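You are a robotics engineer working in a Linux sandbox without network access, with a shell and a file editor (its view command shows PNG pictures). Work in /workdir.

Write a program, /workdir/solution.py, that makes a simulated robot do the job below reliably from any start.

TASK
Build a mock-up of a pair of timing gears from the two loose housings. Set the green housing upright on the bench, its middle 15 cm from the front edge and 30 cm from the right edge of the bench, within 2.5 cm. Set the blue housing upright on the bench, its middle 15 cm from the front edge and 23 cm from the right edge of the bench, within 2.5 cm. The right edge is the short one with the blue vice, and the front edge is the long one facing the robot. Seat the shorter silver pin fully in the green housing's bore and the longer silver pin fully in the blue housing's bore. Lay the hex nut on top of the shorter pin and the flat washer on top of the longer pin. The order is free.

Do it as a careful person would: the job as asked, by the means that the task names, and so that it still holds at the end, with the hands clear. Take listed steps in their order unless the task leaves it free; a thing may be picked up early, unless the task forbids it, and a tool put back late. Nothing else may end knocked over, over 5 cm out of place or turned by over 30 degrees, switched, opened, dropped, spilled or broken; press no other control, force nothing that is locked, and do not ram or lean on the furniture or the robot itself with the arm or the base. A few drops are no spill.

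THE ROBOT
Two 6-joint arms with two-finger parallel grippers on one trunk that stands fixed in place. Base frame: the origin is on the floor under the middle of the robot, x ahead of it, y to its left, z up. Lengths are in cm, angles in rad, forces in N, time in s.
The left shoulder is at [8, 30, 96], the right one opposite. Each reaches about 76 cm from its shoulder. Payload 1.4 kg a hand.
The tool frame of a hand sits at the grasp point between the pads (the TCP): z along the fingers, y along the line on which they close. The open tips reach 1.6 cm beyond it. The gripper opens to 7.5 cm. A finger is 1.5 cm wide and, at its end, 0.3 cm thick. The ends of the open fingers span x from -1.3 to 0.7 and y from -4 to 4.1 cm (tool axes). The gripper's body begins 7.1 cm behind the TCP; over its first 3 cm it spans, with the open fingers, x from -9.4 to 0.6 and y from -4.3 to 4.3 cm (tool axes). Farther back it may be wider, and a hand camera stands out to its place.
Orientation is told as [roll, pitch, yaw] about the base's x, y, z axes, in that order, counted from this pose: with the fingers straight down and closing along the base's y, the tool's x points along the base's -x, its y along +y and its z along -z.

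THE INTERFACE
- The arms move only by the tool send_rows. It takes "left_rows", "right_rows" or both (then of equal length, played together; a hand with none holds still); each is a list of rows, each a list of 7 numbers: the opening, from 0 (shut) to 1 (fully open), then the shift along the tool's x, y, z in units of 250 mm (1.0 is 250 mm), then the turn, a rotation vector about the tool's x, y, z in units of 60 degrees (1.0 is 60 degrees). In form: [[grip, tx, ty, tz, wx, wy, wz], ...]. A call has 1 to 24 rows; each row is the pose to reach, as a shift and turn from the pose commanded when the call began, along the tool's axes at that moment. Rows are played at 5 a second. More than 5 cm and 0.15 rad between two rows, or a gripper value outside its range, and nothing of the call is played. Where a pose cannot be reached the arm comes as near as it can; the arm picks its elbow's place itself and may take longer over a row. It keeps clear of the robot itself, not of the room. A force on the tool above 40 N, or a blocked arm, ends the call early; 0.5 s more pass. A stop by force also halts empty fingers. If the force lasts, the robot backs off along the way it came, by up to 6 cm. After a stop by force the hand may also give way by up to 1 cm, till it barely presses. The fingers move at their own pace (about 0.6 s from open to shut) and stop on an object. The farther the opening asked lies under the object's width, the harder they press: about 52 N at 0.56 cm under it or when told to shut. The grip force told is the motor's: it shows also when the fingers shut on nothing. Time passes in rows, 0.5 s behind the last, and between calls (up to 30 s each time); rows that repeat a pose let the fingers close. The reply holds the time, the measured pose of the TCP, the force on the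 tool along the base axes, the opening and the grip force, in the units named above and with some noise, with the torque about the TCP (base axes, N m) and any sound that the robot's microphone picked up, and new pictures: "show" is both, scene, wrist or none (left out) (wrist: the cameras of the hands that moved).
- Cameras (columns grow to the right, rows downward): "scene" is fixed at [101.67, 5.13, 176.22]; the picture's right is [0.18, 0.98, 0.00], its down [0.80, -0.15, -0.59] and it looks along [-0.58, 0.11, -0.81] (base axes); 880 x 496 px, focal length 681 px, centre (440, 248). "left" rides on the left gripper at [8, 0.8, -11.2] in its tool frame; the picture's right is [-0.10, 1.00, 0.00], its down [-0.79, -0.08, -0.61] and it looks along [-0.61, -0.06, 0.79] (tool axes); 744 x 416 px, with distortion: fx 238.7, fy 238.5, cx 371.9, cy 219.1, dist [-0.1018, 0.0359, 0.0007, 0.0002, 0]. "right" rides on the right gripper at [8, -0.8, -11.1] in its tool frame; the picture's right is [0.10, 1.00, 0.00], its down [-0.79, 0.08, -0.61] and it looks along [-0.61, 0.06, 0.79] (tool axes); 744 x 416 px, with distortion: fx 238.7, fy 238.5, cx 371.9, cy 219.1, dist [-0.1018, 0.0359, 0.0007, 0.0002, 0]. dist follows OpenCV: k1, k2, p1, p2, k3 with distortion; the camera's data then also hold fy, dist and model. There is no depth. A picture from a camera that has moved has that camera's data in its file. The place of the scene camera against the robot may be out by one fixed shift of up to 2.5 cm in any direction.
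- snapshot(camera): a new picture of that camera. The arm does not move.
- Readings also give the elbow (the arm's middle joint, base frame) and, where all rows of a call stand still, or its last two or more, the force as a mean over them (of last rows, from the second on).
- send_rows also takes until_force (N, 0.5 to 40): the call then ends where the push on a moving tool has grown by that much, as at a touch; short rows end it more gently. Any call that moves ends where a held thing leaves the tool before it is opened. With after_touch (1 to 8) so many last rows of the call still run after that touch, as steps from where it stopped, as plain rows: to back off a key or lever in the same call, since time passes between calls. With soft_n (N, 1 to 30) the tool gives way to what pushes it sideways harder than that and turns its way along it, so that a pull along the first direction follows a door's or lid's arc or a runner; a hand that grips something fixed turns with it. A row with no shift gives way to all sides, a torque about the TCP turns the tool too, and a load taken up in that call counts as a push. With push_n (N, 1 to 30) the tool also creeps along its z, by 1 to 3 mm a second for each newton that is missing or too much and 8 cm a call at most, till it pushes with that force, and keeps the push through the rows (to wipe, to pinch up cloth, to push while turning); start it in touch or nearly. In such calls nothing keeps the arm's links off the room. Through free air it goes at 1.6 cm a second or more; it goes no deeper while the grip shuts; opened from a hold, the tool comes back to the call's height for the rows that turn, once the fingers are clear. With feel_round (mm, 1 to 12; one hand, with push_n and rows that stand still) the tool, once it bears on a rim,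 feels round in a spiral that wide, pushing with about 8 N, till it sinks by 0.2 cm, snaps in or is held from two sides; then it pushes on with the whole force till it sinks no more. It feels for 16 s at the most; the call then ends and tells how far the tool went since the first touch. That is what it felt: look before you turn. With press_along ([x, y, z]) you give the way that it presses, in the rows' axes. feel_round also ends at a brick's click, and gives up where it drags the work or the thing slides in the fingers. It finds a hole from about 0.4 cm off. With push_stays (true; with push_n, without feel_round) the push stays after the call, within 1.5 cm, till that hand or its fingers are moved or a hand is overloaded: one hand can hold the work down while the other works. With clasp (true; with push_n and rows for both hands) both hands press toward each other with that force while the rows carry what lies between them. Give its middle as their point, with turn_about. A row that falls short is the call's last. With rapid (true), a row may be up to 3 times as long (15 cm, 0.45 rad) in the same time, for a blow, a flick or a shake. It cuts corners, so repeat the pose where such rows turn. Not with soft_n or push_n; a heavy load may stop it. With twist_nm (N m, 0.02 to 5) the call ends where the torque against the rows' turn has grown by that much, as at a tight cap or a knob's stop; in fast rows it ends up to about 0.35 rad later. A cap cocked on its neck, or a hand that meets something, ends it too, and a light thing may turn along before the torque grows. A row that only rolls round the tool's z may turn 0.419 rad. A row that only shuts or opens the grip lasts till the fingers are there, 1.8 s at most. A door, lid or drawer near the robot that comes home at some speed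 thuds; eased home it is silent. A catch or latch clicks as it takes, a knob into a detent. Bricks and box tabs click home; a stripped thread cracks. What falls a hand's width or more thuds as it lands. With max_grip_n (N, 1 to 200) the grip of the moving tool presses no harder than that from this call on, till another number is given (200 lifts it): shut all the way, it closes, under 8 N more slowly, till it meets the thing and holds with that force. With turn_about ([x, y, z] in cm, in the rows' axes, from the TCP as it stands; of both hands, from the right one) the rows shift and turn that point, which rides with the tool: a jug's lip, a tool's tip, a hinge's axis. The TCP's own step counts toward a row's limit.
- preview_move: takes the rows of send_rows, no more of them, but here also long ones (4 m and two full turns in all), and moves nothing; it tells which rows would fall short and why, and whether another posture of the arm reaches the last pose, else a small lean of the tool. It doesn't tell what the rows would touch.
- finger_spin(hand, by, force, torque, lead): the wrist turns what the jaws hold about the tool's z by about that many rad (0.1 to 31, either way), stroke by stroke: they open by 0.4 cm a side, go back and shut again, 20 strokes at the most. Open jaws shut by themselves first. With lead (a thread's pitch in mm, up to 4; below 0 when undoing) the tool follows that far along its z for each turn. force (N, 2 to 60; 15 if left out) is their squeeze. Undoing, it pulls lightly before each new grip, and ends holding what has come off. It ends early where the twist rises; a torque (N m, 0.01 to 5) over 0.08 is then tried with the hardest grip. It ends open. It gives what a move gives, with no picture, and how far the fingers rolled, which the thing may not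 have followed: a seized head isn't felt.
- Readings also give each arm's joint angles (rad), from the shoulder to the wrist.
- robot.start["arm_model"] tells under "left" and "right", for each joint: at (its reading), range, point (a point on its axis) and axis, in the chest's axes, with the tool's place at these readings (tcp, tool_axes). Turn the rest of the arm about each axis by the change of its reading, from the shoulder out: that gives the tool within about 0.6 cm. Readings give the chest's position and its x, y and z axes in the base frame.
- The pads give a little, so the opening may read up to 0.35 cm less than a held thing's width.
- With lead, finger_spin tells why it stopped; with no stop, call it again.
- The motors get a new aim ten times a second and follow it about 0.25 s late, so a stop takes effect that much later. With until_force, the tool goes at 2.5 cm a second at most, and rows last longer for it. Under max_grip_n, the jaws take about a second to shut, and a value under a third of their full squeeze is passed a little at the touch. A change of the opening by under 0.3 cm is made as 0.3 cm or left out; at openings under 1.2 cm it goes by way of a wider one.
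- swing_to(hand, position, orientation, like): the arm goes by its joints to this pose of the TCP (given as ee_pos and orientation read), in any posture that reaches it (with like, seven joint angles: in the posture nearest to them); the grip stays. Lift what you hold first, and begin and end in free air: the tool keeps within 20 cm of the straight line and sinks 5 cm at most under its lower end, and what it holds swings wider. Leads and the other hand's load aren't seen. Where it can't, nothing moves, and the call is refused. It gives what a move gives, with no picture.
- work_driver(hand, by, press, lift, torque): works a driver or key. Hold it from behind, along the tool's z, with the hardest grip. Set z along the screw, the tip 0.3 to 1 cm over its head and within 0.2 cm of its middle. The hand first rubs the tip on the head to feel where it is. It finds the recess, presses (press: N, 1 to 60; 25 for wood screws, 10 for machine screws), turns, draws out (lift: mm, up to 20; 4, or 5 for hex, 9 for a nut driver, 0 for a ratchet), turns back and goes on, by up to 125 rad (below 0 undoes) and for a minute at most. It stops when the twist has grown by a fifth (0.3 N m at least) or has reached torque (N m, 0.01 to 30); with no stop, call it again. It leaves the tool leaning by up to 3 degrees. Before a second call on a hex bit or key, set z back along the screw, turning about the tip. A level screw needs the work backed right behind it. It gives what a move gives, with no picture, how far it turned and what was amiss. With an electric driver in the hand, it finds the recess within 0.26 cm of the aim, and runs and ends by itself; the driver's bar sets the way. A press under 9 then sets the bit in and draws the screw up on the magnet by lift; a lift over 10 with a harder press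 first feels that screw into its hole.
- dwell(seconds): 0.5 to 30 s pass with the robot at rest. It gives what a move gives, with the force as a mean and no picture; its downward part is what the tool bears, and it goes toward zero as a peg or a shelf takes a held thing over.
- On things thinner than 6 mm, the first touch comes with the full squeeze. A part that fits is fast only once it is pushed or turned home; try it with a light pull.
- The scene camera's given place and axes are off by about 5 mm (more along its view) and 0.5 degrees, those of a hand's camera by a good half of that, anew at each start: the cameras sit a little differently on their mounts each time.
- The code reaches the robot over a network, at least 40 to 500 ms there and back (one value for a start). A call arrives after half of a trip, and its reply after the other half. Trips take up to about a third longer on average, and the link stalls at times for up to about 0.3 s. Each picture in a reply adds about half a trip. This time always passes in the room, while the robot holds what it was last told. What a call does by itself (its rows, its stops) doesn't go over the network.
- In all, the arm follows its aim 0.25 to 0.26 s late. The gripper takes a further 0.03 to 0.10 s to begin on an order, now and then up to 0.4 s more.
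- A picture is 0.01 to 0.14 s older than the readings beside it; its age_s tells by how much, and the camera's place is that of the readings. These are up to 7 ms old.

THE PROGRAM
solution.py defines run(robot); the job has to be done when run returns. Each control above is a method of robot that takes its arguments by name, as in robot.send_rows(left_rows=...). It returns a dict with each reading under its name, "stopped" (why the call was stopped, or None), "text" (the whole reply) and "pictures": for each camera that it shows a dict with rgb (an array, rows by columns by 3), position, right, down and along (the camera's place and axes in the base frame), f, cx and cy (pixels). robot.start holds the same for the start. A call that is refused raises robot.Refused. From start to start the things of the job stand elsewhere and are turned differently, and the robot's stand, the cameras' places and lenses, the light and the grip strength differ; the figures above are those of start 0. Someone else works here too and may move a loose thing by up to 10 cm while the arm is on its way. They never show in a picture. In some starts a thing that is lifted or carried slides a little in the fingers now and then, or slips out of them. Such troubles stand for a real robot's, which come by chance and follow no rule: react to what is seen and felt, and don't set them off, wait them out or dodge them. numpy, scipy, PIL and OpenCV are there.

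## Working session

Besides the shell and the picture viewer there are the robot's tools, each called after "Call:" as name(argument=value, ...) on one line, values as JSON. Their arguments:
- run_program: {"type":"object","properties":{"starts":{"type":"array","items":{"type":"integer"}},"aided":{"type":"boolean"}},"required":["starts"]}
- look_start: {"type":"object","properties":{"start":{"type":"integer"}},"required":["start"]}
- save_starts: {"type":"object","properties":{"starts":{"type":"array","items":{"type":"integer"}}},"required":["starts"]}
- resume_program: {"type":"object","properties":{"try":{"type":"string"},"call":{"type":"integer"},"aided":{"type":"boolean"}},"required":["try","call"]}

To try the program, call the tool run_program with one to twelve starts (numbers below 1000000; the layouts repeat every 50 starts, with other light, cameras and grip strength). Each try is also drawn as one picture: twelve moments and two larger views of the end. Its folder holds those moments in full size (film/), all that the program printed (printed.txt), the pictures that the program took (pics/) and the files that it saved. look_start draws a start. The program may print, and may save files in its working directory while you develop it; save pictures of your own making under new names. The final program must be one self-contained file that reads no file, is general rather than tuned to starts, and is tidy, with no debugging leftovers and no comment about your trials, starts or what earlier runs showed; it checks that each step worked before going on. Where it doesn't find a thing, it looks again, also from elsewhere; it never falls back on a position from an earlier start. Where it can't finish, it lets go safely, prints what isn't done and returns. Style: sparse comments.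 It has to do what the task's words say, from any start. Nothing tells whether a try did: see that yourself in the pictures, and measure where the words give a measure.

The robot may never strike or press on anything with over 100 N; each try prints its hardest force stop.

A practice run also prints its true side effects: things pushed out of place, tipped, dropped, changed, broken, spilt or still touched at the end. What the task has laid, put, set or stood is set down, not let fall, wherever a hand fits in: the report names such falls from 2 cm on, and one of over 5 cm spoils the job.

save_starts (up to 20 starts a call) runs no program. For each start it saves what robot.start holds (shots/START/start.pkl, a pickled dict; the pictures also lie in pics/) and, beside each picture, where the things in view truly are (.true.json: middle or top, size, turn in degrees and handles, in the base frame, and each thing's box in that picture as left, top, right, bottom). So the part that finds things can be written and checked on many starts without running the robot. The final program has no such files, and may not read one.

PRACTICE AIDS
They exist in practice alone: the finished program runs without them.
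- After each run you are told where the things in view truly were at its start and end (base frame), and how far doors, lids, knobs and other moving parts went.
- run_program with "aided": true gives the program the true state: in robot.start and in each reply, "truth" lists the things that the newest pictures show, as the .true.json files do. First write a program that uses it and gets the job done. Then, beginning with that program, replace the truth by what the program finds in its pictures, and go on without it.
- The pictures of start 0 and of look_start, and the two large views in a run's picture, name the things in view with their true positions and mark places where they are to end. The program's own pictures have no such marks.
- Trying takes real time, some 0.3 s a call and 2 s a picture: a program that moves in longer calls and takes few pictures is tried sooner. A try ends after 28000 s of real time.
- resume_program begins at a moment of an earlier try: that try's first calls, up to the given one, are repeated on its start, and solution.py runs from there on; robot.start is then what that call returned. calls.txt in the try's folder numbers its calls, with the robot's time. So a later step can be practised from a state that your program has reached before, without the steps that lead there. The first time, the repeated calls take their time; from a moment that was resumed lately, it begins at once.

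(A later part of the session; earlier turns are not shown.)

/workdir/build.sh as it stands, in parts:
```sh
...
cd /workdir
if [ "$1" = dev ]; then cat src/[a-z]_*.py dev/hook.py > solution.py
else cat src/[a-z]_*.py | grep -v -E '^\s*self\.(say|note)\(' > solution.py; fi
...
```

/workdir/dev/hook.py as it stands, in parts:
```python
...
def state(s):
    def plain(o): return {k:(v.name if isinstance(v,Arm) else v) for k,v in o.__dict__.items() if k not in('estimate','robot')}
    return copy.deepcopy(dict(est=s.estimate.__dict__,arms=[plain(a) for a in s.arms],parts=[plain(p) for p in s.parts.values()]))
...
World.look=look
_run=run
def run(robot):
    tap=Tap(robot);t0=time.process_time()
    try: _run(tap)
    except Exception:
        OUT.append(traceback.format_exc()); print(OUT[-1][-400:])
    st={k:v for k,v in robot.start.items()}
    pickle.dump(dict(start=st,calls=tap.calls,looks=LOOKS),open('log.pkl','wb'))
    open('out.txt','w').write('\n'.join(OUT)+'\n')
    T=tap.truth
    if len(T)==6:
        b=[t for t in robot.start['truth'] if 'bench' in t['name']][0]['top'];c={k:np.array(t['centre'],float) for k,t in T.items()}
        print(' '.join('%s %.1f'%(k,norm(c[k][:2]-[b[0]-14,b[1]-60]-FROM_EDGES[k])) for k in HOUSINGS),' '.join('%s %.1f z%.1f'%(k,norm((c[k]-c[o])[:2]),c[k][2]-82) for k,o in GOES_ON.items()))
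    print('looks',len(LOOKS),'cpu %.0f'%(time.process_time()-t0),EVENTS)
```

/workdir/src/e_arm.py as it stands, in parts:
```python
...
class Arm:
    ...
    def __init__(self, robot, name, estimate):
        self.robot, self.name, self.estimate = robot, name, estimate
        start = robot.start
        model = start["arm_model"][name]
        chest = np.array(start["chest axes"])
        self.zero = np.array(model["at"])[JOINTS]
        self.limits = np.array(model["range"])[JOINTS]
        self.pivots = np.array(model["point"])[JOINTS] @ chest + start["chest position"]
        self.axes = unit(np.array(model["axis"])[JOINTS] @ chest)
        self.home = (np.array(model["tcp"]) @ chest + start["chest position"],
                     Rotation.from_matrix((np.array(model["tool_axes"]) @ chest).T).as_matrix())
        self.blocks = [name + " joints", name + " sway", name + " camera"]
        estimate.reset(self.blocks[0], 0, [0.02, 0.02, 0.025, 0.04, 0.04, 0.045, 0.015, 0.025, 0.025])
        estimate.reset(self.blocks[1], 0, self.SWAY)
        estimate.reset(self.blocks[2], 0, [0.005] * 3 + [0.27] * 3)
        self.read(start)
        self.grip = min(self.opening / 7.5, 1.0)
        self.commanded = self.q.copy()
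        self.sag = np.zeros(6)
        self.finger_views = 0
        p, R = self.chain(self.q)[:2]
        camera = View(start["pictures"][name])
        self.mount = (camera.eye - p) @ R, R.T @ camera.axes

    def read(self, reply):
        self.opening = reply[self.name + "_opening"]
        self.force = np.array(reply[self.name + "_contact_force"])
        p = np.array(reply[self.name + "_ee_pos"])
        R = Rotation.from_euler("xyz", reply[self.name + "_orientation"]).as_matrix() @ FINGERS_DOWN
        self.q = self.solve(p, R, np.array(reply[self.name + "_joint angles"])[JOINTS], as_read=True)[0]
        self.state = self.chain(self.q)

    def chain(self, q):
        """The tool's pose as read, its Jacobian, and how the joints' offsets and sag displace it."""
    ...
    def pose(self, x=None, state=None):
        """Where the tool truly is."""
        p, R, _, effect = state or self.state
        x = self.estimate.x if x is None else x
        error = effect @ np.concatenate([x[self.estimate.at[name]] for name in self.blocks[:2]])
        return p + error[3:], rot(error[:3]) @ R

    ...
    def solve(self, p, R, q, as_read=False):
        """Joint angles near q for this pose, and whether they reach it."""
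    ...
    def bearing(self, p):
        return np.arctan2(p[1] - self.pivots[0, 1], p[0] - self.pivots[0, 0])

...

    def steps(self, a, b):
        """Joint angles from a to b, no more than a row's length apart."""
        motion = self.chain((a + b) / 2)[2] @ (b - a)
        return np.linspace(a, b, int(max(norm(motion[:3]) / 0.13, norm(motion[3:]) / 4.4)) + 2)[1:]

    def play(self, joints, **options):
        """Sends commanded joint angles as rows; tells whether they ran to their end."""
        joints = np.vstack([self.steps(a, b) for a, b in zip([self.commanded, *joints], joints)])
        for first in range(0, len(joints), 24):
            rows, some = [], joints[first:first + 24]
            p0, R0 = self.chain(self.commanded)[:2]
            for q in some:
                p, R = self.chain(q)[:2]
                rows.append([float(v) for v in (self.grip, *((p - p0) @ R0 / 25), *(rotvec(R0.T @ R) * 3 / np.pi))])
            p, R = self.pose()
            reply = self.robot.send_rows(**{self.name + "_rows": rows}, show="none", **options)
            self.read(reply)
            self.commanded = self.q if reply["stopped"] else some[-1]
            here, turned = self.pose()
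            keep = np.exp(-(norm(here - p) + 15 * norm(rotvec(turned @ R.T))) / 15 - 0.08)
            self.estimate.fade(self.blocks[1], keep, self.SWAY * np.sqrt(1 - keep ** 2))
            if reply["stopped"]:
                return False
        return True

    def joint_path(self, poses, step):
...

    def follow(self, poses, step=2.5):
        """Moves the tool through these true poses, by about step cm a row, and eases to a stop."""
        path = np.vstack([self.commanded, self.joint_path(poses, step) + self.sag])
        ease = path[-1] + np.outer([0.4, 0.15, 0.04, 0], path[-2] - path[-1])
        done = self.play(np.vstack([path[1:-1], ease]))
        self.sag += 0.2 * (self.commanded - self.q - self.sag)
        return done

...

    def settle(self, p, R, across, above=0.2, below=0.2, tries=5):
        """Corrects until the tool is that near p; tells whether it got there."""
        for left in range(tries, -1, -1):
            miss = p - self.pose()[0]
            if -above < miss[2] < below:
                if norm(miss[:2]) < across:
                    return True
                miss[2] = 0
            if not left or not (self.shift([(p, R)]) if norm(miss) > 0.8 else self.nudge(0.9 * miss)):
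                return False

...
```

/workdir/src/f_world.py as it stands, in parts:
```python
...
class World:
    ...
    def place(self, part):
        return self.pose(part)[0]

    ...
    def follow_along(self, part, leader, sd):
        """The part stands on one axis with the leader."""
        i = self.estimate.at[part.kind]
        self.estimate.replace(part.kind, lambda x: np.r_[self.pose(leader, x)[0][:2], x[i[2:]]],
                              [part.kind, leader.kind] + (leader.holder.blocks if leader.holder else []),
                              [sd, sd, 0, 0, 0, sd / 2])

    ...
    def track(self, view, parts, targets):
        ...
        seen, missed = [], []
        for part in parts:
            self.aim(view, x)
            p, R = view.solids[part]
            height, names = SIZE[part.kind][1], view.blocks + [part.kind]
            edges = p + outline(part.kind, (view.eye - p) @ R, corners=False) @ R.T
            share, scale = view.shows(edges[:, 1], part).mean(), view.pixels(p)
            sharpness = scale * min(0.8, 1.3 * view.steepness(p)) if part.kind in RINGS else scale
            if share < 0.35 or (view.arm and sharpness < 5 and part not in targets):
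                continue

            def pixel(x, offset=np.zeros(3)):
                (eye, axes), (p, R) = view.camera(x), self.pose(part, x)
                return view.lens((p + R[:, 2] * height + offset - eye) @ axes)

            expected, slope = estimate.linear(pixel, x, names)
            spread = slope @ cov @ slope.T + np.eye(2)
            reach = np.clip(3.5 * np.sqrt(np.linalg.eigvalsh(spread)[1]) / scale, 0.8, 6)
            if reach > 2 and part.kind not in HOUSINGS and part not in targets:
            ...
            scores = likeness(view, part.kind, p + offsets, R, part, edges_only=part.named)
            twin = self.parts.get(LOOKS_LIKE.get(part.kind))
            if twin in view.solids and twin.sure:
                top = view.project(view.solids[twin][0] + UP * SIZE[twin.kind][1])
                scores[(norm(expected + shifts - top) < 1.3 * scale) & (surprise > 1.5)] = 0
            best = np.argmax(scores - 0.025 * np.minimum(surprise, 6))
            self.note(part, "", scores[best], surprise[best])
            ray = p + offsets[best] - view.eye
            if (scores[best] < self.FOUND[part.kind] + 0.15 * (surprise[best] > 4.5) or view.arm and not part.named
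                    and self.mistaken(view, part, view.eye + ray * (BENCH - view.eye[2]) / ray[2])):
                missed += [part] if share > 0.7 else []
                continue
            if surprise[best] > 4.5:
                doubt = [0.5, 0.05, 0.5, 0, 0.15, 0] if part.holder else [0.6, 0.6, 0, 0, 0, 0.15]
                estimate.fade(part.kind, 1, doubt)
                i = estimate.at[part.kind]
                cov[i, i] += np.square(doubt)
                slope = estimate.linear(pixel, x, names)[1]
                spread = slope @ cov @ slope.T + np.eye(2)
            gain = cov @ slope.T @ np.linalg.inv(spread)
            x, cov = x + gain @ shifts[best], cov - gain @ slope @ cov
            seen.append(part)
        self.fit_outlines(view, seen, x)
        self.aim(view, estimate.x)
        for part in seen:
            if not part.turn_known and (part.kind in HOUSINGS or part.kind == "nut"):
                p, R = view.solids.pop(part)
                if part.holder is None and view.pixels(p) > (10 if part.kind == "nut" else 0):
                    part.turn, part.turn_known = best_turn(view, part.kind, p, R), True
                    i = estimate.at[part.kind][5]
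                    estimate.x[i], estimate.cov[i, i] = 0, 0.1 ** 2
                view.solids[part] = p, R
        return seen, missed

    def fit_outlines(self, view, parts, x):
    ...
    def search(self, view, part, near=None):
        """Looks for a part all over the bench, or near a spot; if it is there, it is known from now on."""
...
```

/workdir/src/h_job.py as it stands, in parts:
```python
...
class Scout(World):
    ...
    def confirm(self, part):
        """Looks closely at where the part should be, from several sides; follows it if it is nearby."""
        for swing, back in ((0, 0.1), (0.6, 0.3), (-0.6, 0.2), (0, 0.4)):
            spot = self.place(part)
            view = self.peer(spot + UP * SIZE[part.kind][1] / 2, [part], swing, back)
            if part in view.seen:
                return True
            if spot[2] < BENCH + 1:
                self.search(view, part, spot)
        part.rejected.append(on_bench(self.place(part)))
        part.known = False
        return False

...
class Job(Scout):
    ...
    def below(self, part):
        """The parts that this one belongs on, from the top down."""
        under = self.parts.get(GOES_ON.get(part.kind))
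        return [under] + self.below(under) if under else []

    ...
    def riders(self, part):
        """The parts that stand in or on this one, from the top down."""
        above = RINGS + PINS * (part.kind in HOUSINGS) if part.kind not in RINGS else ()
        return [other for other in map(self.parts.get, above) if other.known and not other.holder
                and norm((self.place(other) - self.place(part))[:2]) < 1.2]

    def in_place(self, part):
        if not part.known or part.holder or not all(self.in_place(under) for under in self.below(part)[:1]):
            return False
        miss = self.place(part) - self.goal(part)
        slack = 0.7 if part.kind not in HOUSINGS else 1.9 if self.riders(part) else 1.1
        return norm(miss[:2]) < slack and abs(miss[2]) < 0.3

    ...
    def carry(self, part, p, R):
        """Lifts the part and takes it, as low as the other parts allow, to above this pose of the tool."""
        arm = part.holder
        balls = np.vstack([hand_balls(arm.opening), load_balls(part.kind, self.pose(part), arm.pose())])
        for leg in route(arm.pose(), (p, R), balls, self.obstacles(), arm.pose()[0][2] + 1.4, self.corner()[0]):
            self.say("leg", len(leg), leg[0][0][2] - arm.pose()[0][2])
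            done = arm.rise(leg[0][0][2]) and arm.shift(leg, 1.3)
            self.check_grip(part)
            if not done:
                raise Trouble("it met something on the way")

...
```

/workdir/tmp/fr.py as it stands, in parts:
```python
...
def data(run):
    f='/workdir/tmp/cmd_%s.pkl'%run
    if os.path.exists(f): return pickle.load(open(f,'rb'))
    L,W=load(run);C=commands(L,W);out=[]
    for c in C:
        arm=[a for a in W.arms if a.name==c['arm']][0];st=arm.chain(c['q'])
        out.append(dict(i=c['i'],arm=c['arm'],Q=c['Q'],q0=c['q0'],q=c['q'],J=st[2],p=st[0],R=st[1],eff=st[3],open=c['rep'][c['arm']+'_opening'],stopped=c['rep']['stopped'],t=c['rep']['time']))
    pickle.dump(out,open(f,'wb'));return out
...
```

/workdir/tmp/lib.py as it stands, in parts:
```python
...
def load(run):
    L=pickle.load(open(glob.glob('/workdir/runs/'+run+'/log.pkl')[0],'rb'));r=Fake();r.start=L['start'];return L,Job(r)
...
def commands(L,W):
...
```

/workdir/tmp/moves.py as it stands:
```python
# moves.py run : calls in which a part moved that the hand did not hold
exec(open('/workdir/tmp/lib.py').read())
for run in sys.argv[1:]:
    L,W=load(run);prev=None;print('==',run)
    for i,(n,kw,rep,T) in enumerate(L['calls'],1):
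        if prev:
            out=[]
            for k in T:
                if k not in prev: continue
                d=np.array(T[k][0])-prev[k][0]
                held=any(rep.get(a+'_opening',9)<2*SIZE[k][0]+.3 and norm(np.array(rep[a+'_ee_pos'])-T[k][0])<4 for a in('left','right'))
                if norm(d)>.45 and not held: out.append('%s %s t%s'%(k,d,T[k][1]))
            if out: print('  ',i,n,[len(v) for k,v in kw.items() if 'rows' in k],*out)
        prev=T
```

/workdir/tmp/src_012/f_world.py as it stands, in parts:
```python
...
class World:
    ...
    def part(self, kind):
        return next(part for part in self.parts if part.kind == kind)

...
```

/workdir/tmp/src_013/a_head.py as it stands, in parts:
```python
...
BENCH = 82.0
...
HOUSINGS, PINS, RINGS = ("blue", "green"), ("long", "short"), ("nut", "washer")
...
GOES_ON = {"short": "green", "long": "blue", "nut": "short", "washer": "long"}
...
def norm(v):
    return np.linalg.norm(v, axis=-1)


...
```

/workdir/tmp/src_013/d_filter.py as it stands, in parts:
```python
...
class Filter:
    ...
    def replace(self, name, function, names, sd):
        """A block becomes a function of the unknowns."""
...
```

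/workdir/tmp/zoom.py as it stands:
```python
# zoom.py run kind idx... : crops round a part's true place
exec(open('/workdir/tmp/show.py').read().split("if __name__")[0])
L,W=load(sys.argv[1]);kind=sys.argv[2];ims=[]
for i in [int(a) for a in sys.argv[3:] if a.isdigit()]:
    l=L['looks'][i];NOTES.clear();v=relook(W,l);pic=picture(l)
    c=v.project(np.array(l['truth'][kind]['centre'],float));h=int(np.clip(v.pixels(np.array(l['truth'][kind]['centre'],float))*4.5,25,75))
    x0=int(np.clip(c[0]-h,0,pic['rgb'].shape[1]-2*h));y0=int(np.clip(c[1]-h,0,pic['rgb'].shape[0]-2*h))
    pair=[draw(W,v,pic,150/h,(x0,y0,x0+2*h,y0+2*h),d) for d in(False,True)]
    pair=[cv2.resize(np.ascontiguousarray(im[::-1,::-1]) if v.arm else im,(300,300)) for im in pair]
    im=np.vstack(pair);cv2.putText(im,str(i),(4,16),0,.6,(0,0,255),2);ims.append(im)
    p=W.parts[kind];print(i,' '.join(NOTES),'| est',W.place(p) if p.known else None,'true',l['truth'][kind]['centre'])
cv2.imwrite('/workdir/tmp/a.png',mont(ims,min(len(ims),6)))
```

```bash
cd /workdir && cp -r src tmp/src_015 && python3 - <<'EOF'
def sub(f,a,b):
    s=open(f).read(); assert s.count(a)==1,(f,a,s.count(a)); open(f,'w').write(s.replace(a,b))
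f='src/e_arm.py'
sub(f,'''        self.sag = np.zeros(6)
''','''        self.slack = np.zeros(6)  # the part of the joints' lag that is due to friction
        self.sag = np.zeros(6)  # the rest of it, in free air
''')
sub(f,'''    def steps(self, a, b):''','''    def friction(self, q):
        """How far each joint stays behind its command in either direction; more with the arm stretched out."""
        stretch = norm((self.chain(q)[0] - self.pivots[0])[:2]) / 50
        return np.radians([0.2, 0.1 + 0.62 * stretch, 0.33, 0.27 * stretch, 0.27, 0.25])

    def steps(self, a, b):''')
sub(f,'''            self.commanded = self.q if reply["stopped"] else some[-1]
''','''            for q in some:
                self.slack = np.clip(self.slack + q - self.commanded, -self.friction(q), self.friction(q))
                self.commanded = q
            if reply["stopped"]:
                self.commanded, self.slack = self.q, -self.sag
''')
s=open(f).read()
a=s.index('    def follow(self');b=s.index('    def settle(self')
s=s[:a]+'''    def drive(self, path, offset):
        """Commands each joint ahead of its path by its friction, and by an offset."""
        slacks = [self.slack]
        for a, b in zip([self.q, *path], path):
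            slacks.append(np.clip(slacks[-1] + 12 * (b - a), -self.friction(b), self.friction(b)))
        return self.play(np.vstack([self.q + slacks[1], path + slacks[1:]]) + offset)

    def offset(self):
        return self.commanded - self.q - self.slack

    def follow(self, poses, step=2.5):
        """Moves the tool through these true poses in free air, by about step cm a row, and eases to a stop."""
        path = np.vstack([self.q, self.joint_path(poses, step)])
        ease = path[-1] + np.outer([0.4, 0.15, 0.04, 0], path[-2] - path[-1])
        done = self.drive(np.vstack([path[1:-1], ease]), self.sag)
        self.sag += 0.3 * (self.offset() - self.sag)
        return done

    def shift(self, poses, step=0.2):
        """Like follow, but as a change of the present command, so that a push stays."""
        return self.drive(self.joint_path(poses, step), self.offset())

    def rise(self, level):
        """Lifts the tool till it truly is that high."""
        for move in (self.follow, self.shift, self.shift):
            p, R = self.pose()
            if p[2] < level - 0.3 and not move([(np.r_[p[:2], level], R)], 0.7):
                return False
        return True

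    def nudge(self, by):
        """A small shift by base, shoulder and wrist alone, which act across each other and stick least."""
        used, change = [0, 1, 3], np.zeros(6)
        change[used] = np.linalg.solve(self.state[2][3:, used], by)
        return self.drive(self.q + np.outer([0.6, 1], change), self.offset())

'''+s[b:]
open(f,'w').write(s)
f='src/h_job.py'
sub(f,'arm.rise(leg[0][0][2]) and arm.shift(leg, 1.3)','arm.rise(leg[0][0][2]) and arm.follow(leg, 1.3)')
sub(f,'''        slack = 0.7 if part.kind not in HOUSINGS else 1.9 if self.riders(part) else 1.1
''','''        slack = 0.7 if part.kind in PINS else 1.7 if self.riders(part) else 1.1
''')
sub(f,'''                self.search(view, part, spot)
        part.rejected''','''                self.search(view, part, spot)
            elif self.below(part)[0].known:
                self.follow_along(part, self.below(part)[0], 0.35)
        part.rejected''')
f='src/f_world.py'
sub(f,'''            if share < 0.35 or (view.arm and sharpness < 5 and part not in targets):
                continue
''','''            faint = sharpness < 5 if view.arm else part.kind == "washer" and p[2] > BENCH + 1
            if share < 0.35 or (faint and part not in targets):
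                continue
''')
sub(f,'''            if (scores[best] < self.FOUND[part.kind] + 0.15 * (surprise[best] > 4.5) or view.arm and not part.named
''','''            needed = self.FOUND[part.kind] + (surprise[best] > 4.5) * (0.15 if view.arm or part.kind in HOUSINGS else 1)
            if (scores[best] < needed or view.arm and not part.named
''')
sub(f,'''        self.fit_outlines(view, seen, x)
''','''        for part in list(seen):  # a ring that is up in the air shows that its pin is under it
            pin = self.parts[GOES_ON[part.kind]] if part.kind in RINGS and not part.holder else None
            if pin in parts and pin not in seen and self.place(part)[2] > BENCH + 1:
                seen.append(pin)
        self.fit_outlines(view, seen, x)
''')
sub(f,'''        return seen, missed
''','''        return seen, [part for part in missed if part not in seen]
''')
# dev: log the end error of each move
s=open('dev/hook.py').read()
s=s.replace("_run=run\n",'''MOVES=[]
def _wrap(name):
    f=getattr(Arm,name)
    def g(s,a,*k):
        p0=s.pose()[0];r=f(s,a,*k);want=p0+a if name=='nudge' else a[-1][0]
        MOVES.append((name,len(s.robot.calls),want-p0,s.pose()[0]-want,s.bearing(p0)));return r
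    setattr(Arm,name,g)
for _n in('follow','shift','nudge'): _wrap(_n)
_run=run
''').replace("looks=LOOKS)","looks=LOOKS,moves=MOVES)")
open('dev/hook.py','w').write(s)
EOF
./build.sh dev
```

```text
(no output)
```

Call:
run_program(starts=[4,10,11,12], aided=true)

```text
start 4: the program ran to its end; ended at 342 s after 199 calls; force stops 0; side effects: none; picture: runs/016_start4/film.png
truly, at the start (base frame, cm): spare bearing housing middle [46.7, 13.0, 83.0], turned -102.0 degrees; right bench top top [51.0, 29.0, 82.0], turned -90.0 degrees; chipped bearing housing middle [48.4, -19.3, 83.1], turned 115.0 degrees; short aluminium pin middle [60.4, 1.9, 84.4], turned -162.0 degrees; bore top [46.7, 13.0, 82.0], turned -82.0 degrees; aluminium pin middle [60.4, -7.7, 84.8], turned -126.0 degrees; bore top [48.4, -19.3, 82.0], turned 103.0 degrees; nut middle [50.2, 5.7, 82.4], turned 121.0 degrees; washer middle [40.7, -15.2, 82.1], turned 156.0 degrees; parts scale tare button middle [66.4, 20.5, 83.9], slid to -0.0 (shut 0.0, open 0.2)
truly, at the end (base frame, cm): spare bearing housing middle [52.0, -0.8, 83.0], turned -96.0 degrees; right bench top top [51.0, 29.0, 82.0], turned -90.0 degrees; chipped bearing housing middle [52.0, -8.1, 83.1], turned 130.0 degrees; short aluminium pin middle [51.9, -0.8, 84.4], turned -179.0 degrees; bore top [52.0, -0.8, 82.0], turned -76.0 degrees; aluminium pin middle [52.0, -8.0, 84.8], turned -103.0 degrees; bore top [52.0, -8.1, 82.0], turned 118.0 degrees; nut middle [51.9, -0.9, 87.2], turned 126.0 degrees; washer middle [52.1, -7.8, 87.8], turned 159.0 degrees; parts scale tare button middle [66.4, 20.5, 83.9], slid to -0.0 (shut 0.0, open 0.2)
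truly, parts that move: parts scale tare button slides from 0 (shut) to 2 (open) mm: -0 at the start, -0 to -0 on the way, -0 at the end; vice jaw slides from 0 (shut) to 80 (open) mm: 0 at the start, 0 to 0 on the way, 0 at the end; vice screw bar turns from 0 (shut) to 200 (open) degrees: 0 at the start, 0 to 0 on the way, 0 at the end; spray bottle trigger turns from 0 (shut) to 20 (open) degrees: -0 at the start, -0 to -0 on the way, -0 at the end
blue 0.1 green 0.2 short 0.1 z2.4 long 0.1 z2.8 nut 0.1 z5.2 washer 0.2 z5.8
looks 59 cpu 24 []

start 10: the program ran to its end; ended at 454 s after 266 calls; force stops 6, the hardest at 40 N; side effects: none; picture: runs/016_start10/film.png
truly, at the start (base frame, cm): spare bearing housing middle [47.1, 17.7, 83.0], turned 36.0 degrees; right bench top top [51.0, 34.0, 82.0], turned -90.0 degrees; chipped bearing housing middle [48.3, -19.0, 83.1], turned -177.0 degrees; short aluminium pin middle [50.9, 29.4, 84.4], turned 29.0 degrees; bore top [47.1, 17.7, 82.0], turned 56.0 degrees; aluminium pin middle [64.7, -0.5, 84.8], turned -172.0 degrees; bore top [48.3, -19.0, 82.0], turned 171.0 degrees; nut middle [55.3, 10.6, 82.4], turned -39.0 degrees; washer middle [46.2, -5.2, 82.1], turned -171.0 degrees; vice screw bar middle [75.0, -32.5, 86.6], turned to 0.0 degrees (shut 0.0, open 200.0); vice jaw middle [75.0, -23.7, 88.4], slid to 0.0 (shut 0.0, open 8.0)
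truly, at the end (base frame, cm): spare bearing housing middle [51.8, 4.1, 83.0], turned 22.0 degrees; right bench top top [51.0, 34.0, 82.0], turned -90.0 degrees; chipped bearing housing middle [51.8, -3.0, 83.1], turned -163.0 degrees; short aluminium pin middle [51.7, 4.1, 84.4], turned 0.0 degrees; bore top [51.8, 4.1, 82.0], turned 42.0 degrees; aluminium pin middle [51.9, -3.0, 84.8], turned -160.0 degrees; bore top [51.8, -3.0, 82.0], turned -175.0 degrees; nut middle [51.8, 4.0, 87.2], turned -29.0 degrees; washer middle [51.8, -3.2, 87.8], turned -172.0 degrees; parts scale tare button middle [66.4, 25.5, 83.9], slid to -0.0 (shut 0.0, open 0.2)
truly, parts that move: vice screw bar turns from 0 (shut) to 200 (open) degrees: 0 at the start, 0 to 0 on the way, 0 at the end; vice jaw slides from 0 (shut) to 80 (open) mm: 0 at the start, 0 to 0 on the way, 0 at the end; parts scale tare button slides from 0 (shut) to 2 (open) mm: -0 at the start, -0 to -0 on the way, -0 at the end; spray bottle trigger turns from 0 (shut) to 20 (open) degrees: -0 at the start, -0 to -0 on the way, -0 at the end
blue 0.2 green 0.2 short 0.1 z2.4 long 0.1 z2.8 nut 0.1 z5.2 washer 0.2 z5.8
looks 75 cpu 31 ['long it met something on the way']

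start 11: the program ran to its end; ended at 427 s after 220 calls; force stops 0; side effects: none; picture: runs/016_start11/film.png
truly, at the start (base frame, cm): spare bearing housing middle [41.7, 19.0, 83.0], turned 0.0 degrees; right bench top top [46.0, 29.0, 82.0], turned -90.0 degrees; chipped bearing housing middle [41.2, -22.5, 83.1], turned -168.0 degrees; short aluminium pin middle [51.6, 15.1, 84.4], turned -162.0 degrees; bore top [41.7, 19.0, 82.0], turned 20.0 degrees; aluminium pin middle [58.3, -12.2, 84.8], turned 103.0 degrees; bore top [41.2, -22.5, 82.0], turned -180.0 degrees; nut middle [41.3, -7.1, 82.4], turned -117.0 degrees; washer middle [39.0, -13.6, 82.1], turned -146.0 degrees; pad of batch cards middle [65.0, 45.0, 82.4], turned -93.0 degrees
truly, at the end (base frame, cm): spare bearing housing middle [47.0, -1.3, 83.0], turned -16.0 degrees; right bench top top [46.0, 29.0, 82.0], turned -90.0 degrees; chipped bearing housing middle [46.6, -8.7, 83.1], turned -151.0 degrees; short aluminium pin middle [47.0, -1.3, 84.4], turned 180.0 degrees; bore top [47.0, -1.3, 82.0], turned 4.0 degrees; aluminium pin middle [46.6, -8.7, 84.8], turned 132.0 degrees; bore top [46.6, -8.7, 82.0], turned -163.0 degrees; nut middle [46.9, -1.3, 87.2], turned -86.0 degrees; washer middle [46.6, -8.6, 87.8], turned -144.0 degrees; parts scale tare button middle [61.4, 20.5, 83.9], slid to -0.0 (shut 0.0, open 0.2); pad of batch cards middle [65.0, 45.0, 82.4], turned -93.0 degrees
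truly, parts that move: vice jaw slides from 0 (shut) to 80 (open) mm: 0 at the start, 0 to 0 on the way, 0 at the end; parts scale tare button slides from 0 (shut) to 2 (open) mm: -0 at the start, -0 to -0 on the way, -0 at the end; vice screw bar turns from 0 (shut) to 200 (open) degrees: 0 at the start, 0 to 0 on the way, 0 at the end; spray bottle trigger turns from 0 (shut) to 20 (open) degrees: -0 at the start, -0 to -0 on the way, -0 at the end
blue 0.8 green 0.3 short 0.0 z2.4 long 0.0 z2.8 nut 0.1 z5.2 washer 0.1 z5.8
looks 66 cpu 28 []

start 12: the program ran to its end; ended at 322 s after 198 calls; force stops 0; side effects: none; picture: runs/016_start12/film.png
truly, at the start (base frame, cm): spare bearing housing middle [41.7, 10.6, 83.0], turned -88.0 degrees; right bench top top [46.0, 29.0, 82.0], turned -90.0 degrees; chipped bearing housing middle [39.9, -13.5, 83.1], turned -3.0 degrees; short aluminium pin middle [42.9, 20.8, 84.4], turned -115.0 degrees; bore top [41.7, 10.6, 82.0], turned -68.0 degrees; aluminium pin middle [59.8, -25.3, 84.8], turned 23.0 degrees; bore top [39.9, -13.5, 82.0], turned -15.0 degrees; nut middle [34.0, 1.3, 82.4], turned -23.0 degrees; washer middle [36.9, -20.4, 82.1], turned -81.0 degrees; parts scale tare button middle [61.4, 20.5, 83.9], slid to -0.0 (shut 0.0, open 0.2); pad of batch cards middle [65.0, 45.0, 82.4], turned -93.0 degrees; parts scale middle [70.0, 26.0, 82.9], turned -90.0 degrees; sponge middle [64.0, 8.0, 83.6]
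truly, at the end (base frame, cm): spare bearing housing middle [47.2, -1.1, 83.0], turned -97.0 degrees; right bench top top [46.0, 29.0, 82.0], turned -90.0 degrees; chipped bearing housing middle [47.2, -8.3, 83.1], turned 1.0 degrees; short aluminium pin middle [47.2, -1.2, 84.4], turned -138.0 degrees; bore top [47.2, -1.1, 82.0], turned -77.0 degrees; aluminium pin middle [47.2, -8.3, 84.8], turned 46.0 degrees; bore top [47.2, -8.3, 82.0], turned -11.0 degrees; nut middle [47.1, -1.3, 87.2], turned -27.0 degrees; washer middle [47.3, -8.0, 87.8], turned -78.0 degrees; parts scale tare button middle [61.4, 20.5, 83.9], slid to -0.0 (shut 0.0, open 0.2); pad of batch cards middle [65.0, 45.0, 82.4], turned -93.0 degrees
truly, parts that move: parts scale tare button slides from 0 (shut) to 2 (open) mm: -0 at the start, -0 to -0 on the way, -0 at the end; vice jaw slides from 0 (shut) to 80 (open) mm: 0 at the start, 0 to 0 on the way, 0 at the end; spray bottle trigger turns from 0 (shut) to 20 (open) degrees: -0 at the start, -0 to -0 on the way, -0 at the end; vice screw bar turns from 0 (shut) to 200 (open) degrees: 0 at the start, 0 to 0 on the way, 0 at the end
blue 0.4 green 0.2 short 0.1 z2.4 long 0.0 z2.8 nut 0.1 z5.2 washer 0.3 z5.8
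looks 56 cpu 21 []
```

```bash
cd /workdir && cat > tmp/acc.py <<'EOF'
import pickle,sys,glob,numpy as np
np.set_printoptions(precision=2,suppress=True,linewidth=200)
M=[m for r in sys.argv[1:] for f in glob.glob('/workdir/runs/%s*/log.pkl'%r) for m in pickle.load(open(f,'rb'))['moves']]
for name in('follow','shift','nudge'):
  for lo,hi in((0,.4),(.4,1.5),(1.5,5),(5,15),(15,200)):
    E=np.array([[m[3][0]*np.cos(m[4])+m[3][1]*np.sin(m[4]),-m[3][0]*np.sin(m[4])+m[3][1]*np.cos(m[4]),m[3][2]] for m in M if m[0]==name and lo<=np.linalg.norm(m[2])<hi])
    if len(E)>3: print(name,lo,hi,len(E),'mean',E.mean(0),'rms68',np.percentile(abs(E),68,axis=0),'z',np.percentile(E[:,2],[0,5,50,95,100]))
EOF
python3 tmp/acc.py 016; python3 tmp/moves.py 016_start4 016_start10 016_start11 016_start12; grep -v "^     L" runs/016_start10/out.txt | grep -B8 -A3 "stopped" | cut -c1-220 | head -50
```

```text
follow 0.4 1.5 28 mean [-0.09 -0.01 -0.29] rms68 [0.13 0.05 0.27] z [-2.81 -0.47 -0.2   0.01  0.37]
follow 1.5 5 98 mean [-0.02 -0.   -0.19] rms68 [0.14 0.08 0.22] z [-6.38 -0.81 -0.06  0.41  0.65]
follow 5 15 66 mean [ 0.02 -0.01 -0.11] rms68 [0.09 0.09 0.12] z [-8.07 -0.53 -0.01  0.24  2.51]
follow 15 200 127 mean [0.01 0.01 0.03] rms68 [0.14 0.13 0.14] z [-1.41 -0.19  0.    0.52  1.27]
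shift 0 0.4 6 mean [0.03 0.   0.09] rms68 [0.11 0.04 0.14] z [-0.02 -0.02  0.07  0.23  0.25]
shift 0.4 1.5 77 mean [ 0.02 -0.01  0.  ] rms68 [0.1  0.08 0.18] z [-0.58 -0.31  0.    0.32  1.38]
nudge 0 0.4 134 mean [-0.01  0.01  0.01] rms68 [0.09 0.12 0.13] z [-1.61 -0.16  0.01  0.18  0.4 ]
nudge 0.4 1.5 39 mean [ 0.05 -0.02  0.07] rms68 [0.19 0.12 0.18] z [-0.24 -0.19  0.1   0.33  0.42]
== 016_start4
   55 send_rows [14] green [ 7.7 -0.3  0. ] t0
   109 send_rows [3] blue [-0.6 -0.3  0.1] t0
   111 send_rows [15] blue [0.5 0.4 0. ] t0
== 016_start10
   102 send_rows [7] long [-0.8  0.4  0. ] t1
   139 send_rows [14] green [ 0.7 -0.5  0. ] t0
   192 send_rows [18] blue [0.4 0.4 0. ] t0
== 016_start11
   118 send_rows [3] blue [-0.6 -0.2  0. ] t0
   155 send_rows [3] green [-0.5  0.3  0. ] t0
== 016_start12
   132 send_rows [3] green [-0.5  0.4  0. ] t0
   188 send_rows [1] washer [ 0.5 -0.6  0. ] t7
   189 send_rows [10] washer [-0.5  0.8 -0.1] t0
71 leg 14 1.40 | T [47.1 17.7] z0.00 tilt 0
75 down [-0.09  0.04  0.05] | T [51.7  4. ] z0.10 tilt 1
78 left [-0.05  0.03  0.  ] True | T [51.8  4. ] z0.00 tilt 0
81 plan long None left [ 45.   -16.94 -36.06   0.  ] cost 1.71
81 plan long None left [ 45.   -16.94 -36.06   0.  ] cost 1.71
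83 find long
85 plan long None left [ 45.   -17.05 -36.2    0.  ] cost 1.74
87 find long
   !! stopped call 88: stopped in row 4 (left hand): the force on the tool passed its limit at 40 N (the readings are from after the stop); the commanded pose is now the measured one
90 plan long None left [ 45.    -6.71 -35.73   0.  ] cost 1.70
100 at [ 0.12  0.08 -0.27] | T [13.3  3. ] z-0.05 tilt 0
101 grip 2.39 | T [13.3  3. ] z0.05 tilt 1
101 leg 9 1.60 | T [13.3  3. ] z0.05 tilt 1
   !! stopped call 102: stopped in row 7 (left hand): the force on the tool passed its limit at 40 N (the readings are from after the stop); the commanded pose is now the measured one
102 TROUBLE long it met something on the way | T [12.5  3.4] z0.05 tilt 1
102 leg 14 1.40 | T [12.5  3.4] z0.05 tilt 1
   !! stopped call 103: stopped in row 3 (left hand): the force on the tool passed its limit at 40 N (the readings are from after the stop); the commanded pose is now the measured one
   !! stopped call 105: stopped in row 1 (left hand): the force on the tool passed its limit at 40 N (the readings are from after the stop); the commanded pose is now the measured one
   !! stopped call 106: stopped in row 5 (left hand): the force on the tool passed its limit at 40 N (the readings are from after the stop); the commanded pose is now the measured one
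   !! stopped call 107: stopped in row 5 (left hand): the force on the tool passed its limit at 40 N (the readings are from after the stop); the commanded pose is now the measured one
109 find long
111 plan short None left [ 20.     0.3  -29.36   0.  ] cost 0.18
111 plan short None left [ 20.     0.3  -29.36   0.  ] cost 0.18
```

```bash
cd /workdir && cat > tmp/t2.py <<'EOF'
exec(open('/workdir/tmp/lib.py').read())
run=sys.argv[1];a,b=int(sys.argv[2]),int(sys.argv[3])
L,W=load(run)
for c in commands(L,W):
    if a<=c['i']<=b:
        arm=[x for x in W.arms if x.name==c['arm']][0];p=arm.chain(c['q'])[0];pc=arm.chain(c['Q'][-1])[0]
        print(c['i'],len(c['Q']),'p',p,'cmd-act',pc-p,'F',np.array(c['rep'][arm.name+'_contact_force']),'q',c['q'][1:4],'Q',c['Q'][-1][1:4],'STOP' if c['rep']['stopped'] else '')
EOF
python3 tmp/t2.py 016_start10 81 110; sed -n '/^81 plan long/,/^101 leg/p' runs/016_start10/out.txt | cut -c1-150; python3 tmp/show.py 016_start10 $(sed -n '/^81 plan long/,/^101 leg/p' runs/016_start10/out.txt | grep -o "  L[0-9]*" | tr -d ' L' | sed -n '1p;2p;4p;$p')
```

```text
82 19 p [64.13 -2.46 93.53] cmd-act [-0.22  0.19 -1.71] F [-13.1   8.7  -1.6] q [1.1  0.55 0.58] Q [1.14 0.53 0.61] 
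84 7 p [59.55  0.23 93.54] cmd-act [0.06 0.09 1.08] F [-4.   2.2 -2.6] q [1.01 0.61 0.82] Q [1.   0.59 0.83] 
86 8 p [64.41 -1.81 92.15] cmd-act [-0.02 -0.14 -0.12] F [-10.4   6.7  -2.8] q [1.13 0.54 0.59] Q [1.14 0.52 0.61] 
88 9 p [62.97 -0.97 87.84] cmd-act [ 0.36 -0.71  7.6 ] F [ 5.  -3.9 -1.9] q [1.2  0.5  0.69] Q [1.03 0.61 0.61] STOP
89 7 p [60.13  0.24 96.6 ] cmd-act [-0.15  0.17 -1.42] F [11.1 -6.7  1.7] q [0.98 0.58 0.82] Q [1.   0.58 0.83] 
91 9 p [64.27 -1.84 93.96] cmd-act [-0.5   0.32 -3.13] F [-10.5   6.6  -2.3] q [1.13 0.5  0.63] Q [1.17 0.5  0.65] 
93 8 p [63.9  -1.96 90.57] cmd-act [-0.44 -0.04 -0.85] F [12.3 -8.1 -0.6] q [1.11 0.64 0.53] Q [1.1  0.68 0.51] 
95 7 p [64.52 -2.35 89.97] cmd-act [-0.65  0.4  -2.95] F [-11.8   8.3  -0.6] q [1.17 0.55 0.55] Q [1.21 0.55 0.57] 
96 3 p [64.44 -1.99 89.45] cmd-act [-0.68  0.25 -3.02] F [ 0.3  0.3 -0.3] q [1.19 0.52 0.58] Q [1.22 0.55 0.58] 
97 3 p [64.6  -2.52 89.57] cmd-act [-0.78  0.17 -3.16] F [-9.1  5.2  0. ] q [1.2  0.5  0.57] Q [1.22 0.55 0.56] 
98 3 p [64.06 -1.91 87.55] cmd-act [-0.42  0.32 -1.56] F [-4.5  2.7 -1.9] q [1.21 0.55 0.57] Q [1.23 0.55 0.59] 
99 10 p [64.37 -2.6  90.54] cmd-act [-0.41 -0.01 -1.15] F [10.7 -7.   1.1] q [1.17 0.54 0.56] Q [1.17 0.57 0.55] 
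100 8 p [64.48 -2.16 88.89] cmd-act [-0.52  0.58 -2.92] F [-12.8   7.3  -1.6] q [1.17 0.59 0.52] Q [1.21 0.6  0.54] 
101 1 p [64.51 -2.17 88.98] cmd-act [-0.55  0.59 -3.01] F [-9.7  5.4 -0.4] q [1.18 0.57 0.54] Q [1.21 0.6  0.54] 
102 7 p [64.29 -2.08 89.33] cmd-act [-0.    0.24 -0.94] F [-10.2   5.7  -3.6] q [1.2 0.5 0.6] Q [1.25 0.43 0.65] STOP
103 7 p [63.91 -2.05 87.85] cmd-act [-0.67  0.7  -1.72] F [11.3 -6.8  0.5] q [1.21 0.52 0.6 ] Q [1.31 0.36 0.74] STOP
104 6 p [64.11 -2.12 89.  ] cmd-act [-0.61  0.31 -2.59] F [-18.6  12.3   0.2] q [1.2  0.52 0.6 ] Q [1.26 0.46 0.66] 
105 1 p [63.35 -1.6  85.96] cmd-act [ 0.15 -0.21  0.45] F [10.1 -5.7 -2.4] q [1.25 0.5  0.64] Q [1.26 0.46 0.66] STOP
106 10 p [62.73 -1.07 85.92] cmd-act [-0.92 -0.38  3.26] F [-13.9   9.5  -2.6] q [1.22 0.53 0.66] Q [1.18 0.48 0.75] STOP
107 11 p [62.24 -1.08 86.06] cmd-act [-2.84  1.61  7.25] F [-6.5  5.7 -1.1] q [1.24 0.48 0.72] Q [0.98 0.69 0.77] STOP
108 19 p [28.97 32.71 99.73] cmd-act [-0.53 -0.1  -0.42] F [3.5 0.2 2. ] q [-0.17  1.9   1.22] Q [-0.17  1.91  1.23] 
110 17 p [58.8   0.79 92.42] cmd-act [ 0.03 -0.2  -0.54] F [-8.3  6.  -2.2] q [0.97 0.73 0.77] Q [1.   0.69 0.79] 
81 plan long None left [ 45.   -16.94 -36.06   0.  ] cost 1.71
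81 plan long None left [ 45.   -16.94 -36.06   0.  ] cost 1.71
     L30 l lo 0.13/2.3 jump [0. 0. 0.]
83 find long
     L31 l bl 0.84/3.6 gr 0.79/1.9 lo 0.82/1.8 jump [-0.58 -0.5  -0.26]
85 plan long None left [ 45.   -17.05 -36.2    0.  ] cost 1.74
     L32 l lo 0.41/5.2 jump [0. 0. 0.]
87 find long
   !! stopped call 88: stopped in row 4 (left hand): the force on the tool passed its limit at 40 N (the readings are from after the stop); the comman
     L33 l bl 0.79/5.4 lo 0.91/4.8 jump [ 0.05 -0.1   0.46]
90 plan long None left [ 45.    -6.71 -35.73   0.  ] cost 1.70
     L34 l lo 0.17/4.2 jump [0. 0. 0.]
     L35 l lo 0.75/4.8 jump [-0.06  0.02 -0.53]
100 at [ 0.12  0.08 -0.27] | T [13.3  3. ] z-0.05 tilt 0
101 grip 2.39 | T [13.3  3. ] z0.05 tilt 1
101 leg 9 1.60 | T [13.3  3. ] z0.05 tilt 1
```

View /workdir/tmp/a.png

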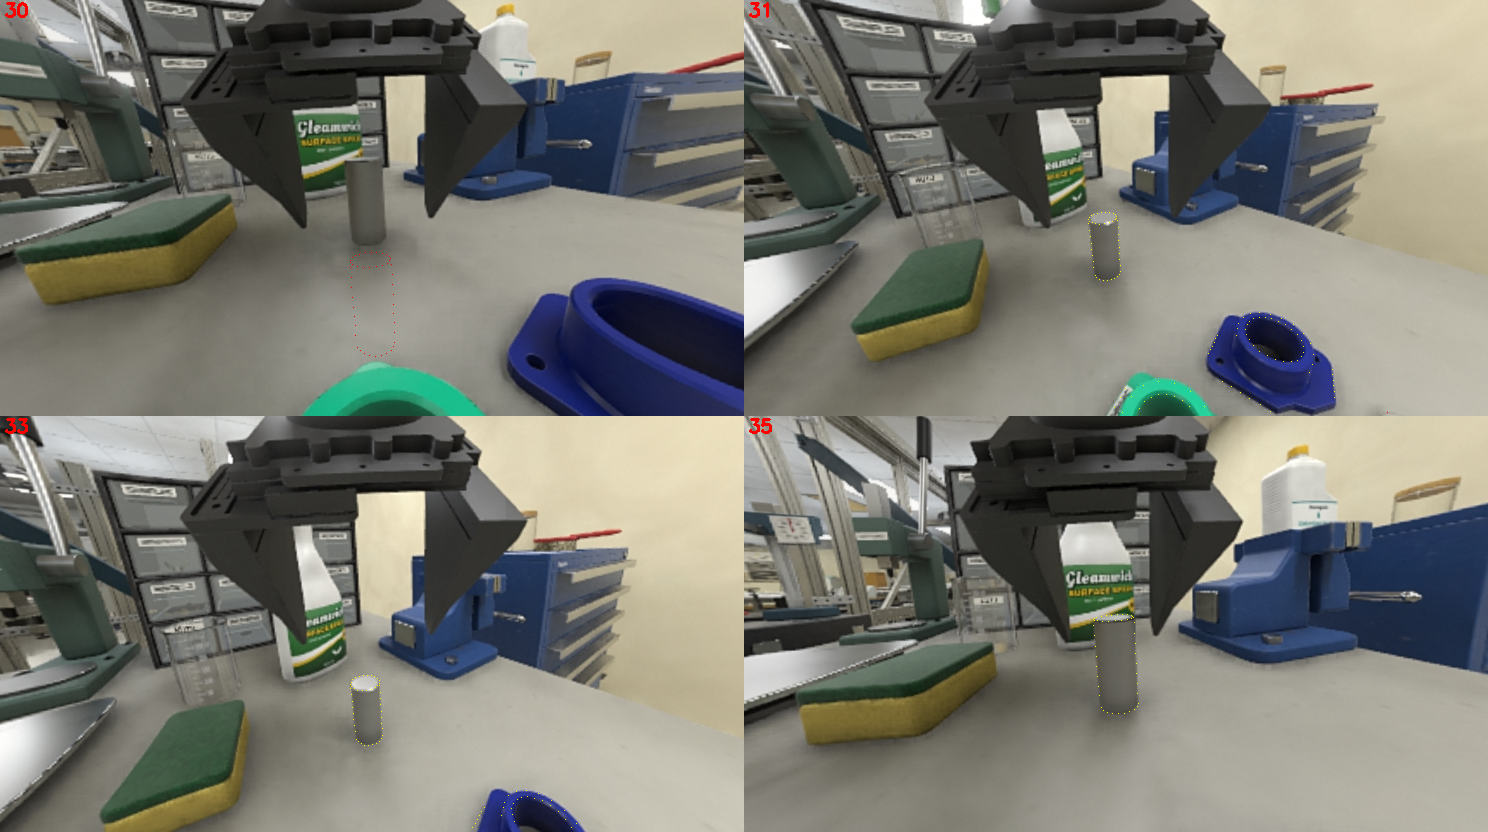

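```bash
cd /workdir && cat > tmp/fr6.py <<'EOF'
import sys;A=sys.argv;sys.argv=['x'];exec(open('/workdir/tmp/fr.py').read().split("if __name__")[0])
runs=[r.split('/')[-1] for r in sorted(glob.glob('/workdir/runs/01[3-9]_*'))]
R=[]
for run in runs:
    for c in data(run):
        e=c['J'][3:]@(c['Q'][-1]-c['q']);R.append((c['Q'][-1][2],c['Q'][:,2].min(),c['q'][2],e[2],c['q'][1],c['arm']=='left',run,c['i'],c['q'][3]))
a=np.array([r[:6] for r in R],float)
for lo,hi in zip([.3,.45,.5,.55,.6,.65,.7,.75,.8,.9,1.1,1.4],[.45,.5,.55,.6,.65,.7,.75,.8,.9,1.1,1.4,3]):
    m=(a[:,0]>=lo)&(a[:,0]<hi)
    if m.any(): print(lo,hi,m.sum(),'z lag',np.percentile(a[m,3],[0,5,50,95,100]),'elbow lag',np.percentile(a[m,0]-a[m,2],[0,50,100]))
for r in R:
    if (abs(r[3])>1.6 or r[0]<.56) and r[6]!='016_start10': print(r[6],r[7],'LR'[1-r[5]],np.array(r[:5]),'%.2f'%r[8])
L,W=load(runs[0]);print(W.arms[0].limits)
EOF
python3 tmp/fr6.py | cut -c1-150 | head -70
```

```text
0.3 0.45 2 z lag [-1.73 -1.69 -1.33 -0.98 -0.94] elbow lag [-0.16 -0.12 -0.07]
0.45 0.5 5 z lag [-3.16 -3.05  0.45  2.78  3.28] elbow lag [-0.06 -0.05  0.04]
0.5 0.55 5 z lag [-1.72 -1.53 -0.56 -0.18 -0.12] elbow lag [-0.04 -0.02  0.07]
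0.55 0.6 28 z lag [-3.18 -3.02 -0.48  0.9   1.16] elbow lag [-0.03  0.01  0.1 ]
0.6 0.65 27 z lag [-3.03 -2.33 -0.41  0.79  7.55] elbow lag [-0.03  0.    0.11]
0.65 0.7 60 z lag [-0.86 -0.58 -0.41  1.15  7.6 ] elbow lag [-0.04 -0.    0.2 ]
0.7 0.75 49 z lag [-1.09 -0.66 -0.31  1.21  1.73] elbow lag [-0.06 -0.    0.03]
0.75 0.8 60 z lag [-1.14 -0.69 -0.37  0.99  1.16] elbow lag [-0.03 -0.01  0.01]
0.8 0.9 248 z lag [-0.96 -0.72 -0.35  1.14  1.56] elbow lag [-0.03 -0.    0.02]
0.9 1.1 746 z lag [-1.15 -0.86 -0.26  1.05  1.89] elbow lag [-0.04 -0.    0.03]
1.1 1.4 420 z lag [-1.25 -0.87 -0.15  1.31  2.01] elbow lag [-0.04 -0.    0.02]
1.4 3 1484 z lag [-2.04 -0.72 -0.04  0.99  1.79] elbow lag [-0.03  0.    0.02]
013_start0 76 L [ 0.55  0.55  0.55 -0.36  1.  ] 1.30
013_start6 54 R [ 0.51  0.51  0.5  -0.56  1.02] 1.37
015_start1 140 L [ 1.53  1.51  1.51 -1.66  0.66] 0.14
015_start2 90 R [1.13 1.13 1.14 1.91 0.82] 0.40
015_start2 91 R [1.11 1.11 1.13 1.98 0.82] 0.42
015_start4 122 L [1.09 1.09 1.1  1.72 0.83] 0.49
015_start4 123 L [1.07 1.07 1.09 1.89 0.83] 0.51
015_start4 232 R [ 0.55  0.55  0.57 -0.71  0.98] 1.24
015_start6 53 R [ 0.54  0.54  0.58 -0.42  0.99] 1.30
015_start6 214 R [ 0.56  0.56  0.55 -0.39  1.  ] 1.27
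015_start7 55 R [ 0.56  0.56  0.53 -0.41  1.01] 1.26
015_start7 91 R [1.03 1.03 1.04 1.66 0.83] 0.62
015_start8 97 R [0.7  0.7  0.76 1.73 0.96] 0.94
015_start9 112 R [1.03 1.03 1.04 1.72 0.89] 0.57
015_start9 114 R [1.41 1.41 1.42 1.74 0.64] 0.40
016_start12 84 R [1.25 1.25 1.27 1.63 0.76] 0.57
016_start4 97 R [1.12 1.12 1.15 1.75 0.75] 0.63
016_start4 126 L [0.94 0.94 0.95 1.71 0.94] 0.55
016_start4 128 L [1.09 1.09 1.09 1.82 0.83] 0.52
016_start4 129 L [1.08 1.08 1.08 1.82 0.82] 0.53
[[-2.58  3.02]
 [-1.54  2.06]
 [ 0.03  3.05]
 [-1.54  1.54]
 [ 0.03  3.11]
 [-2.06  2.06]]
```

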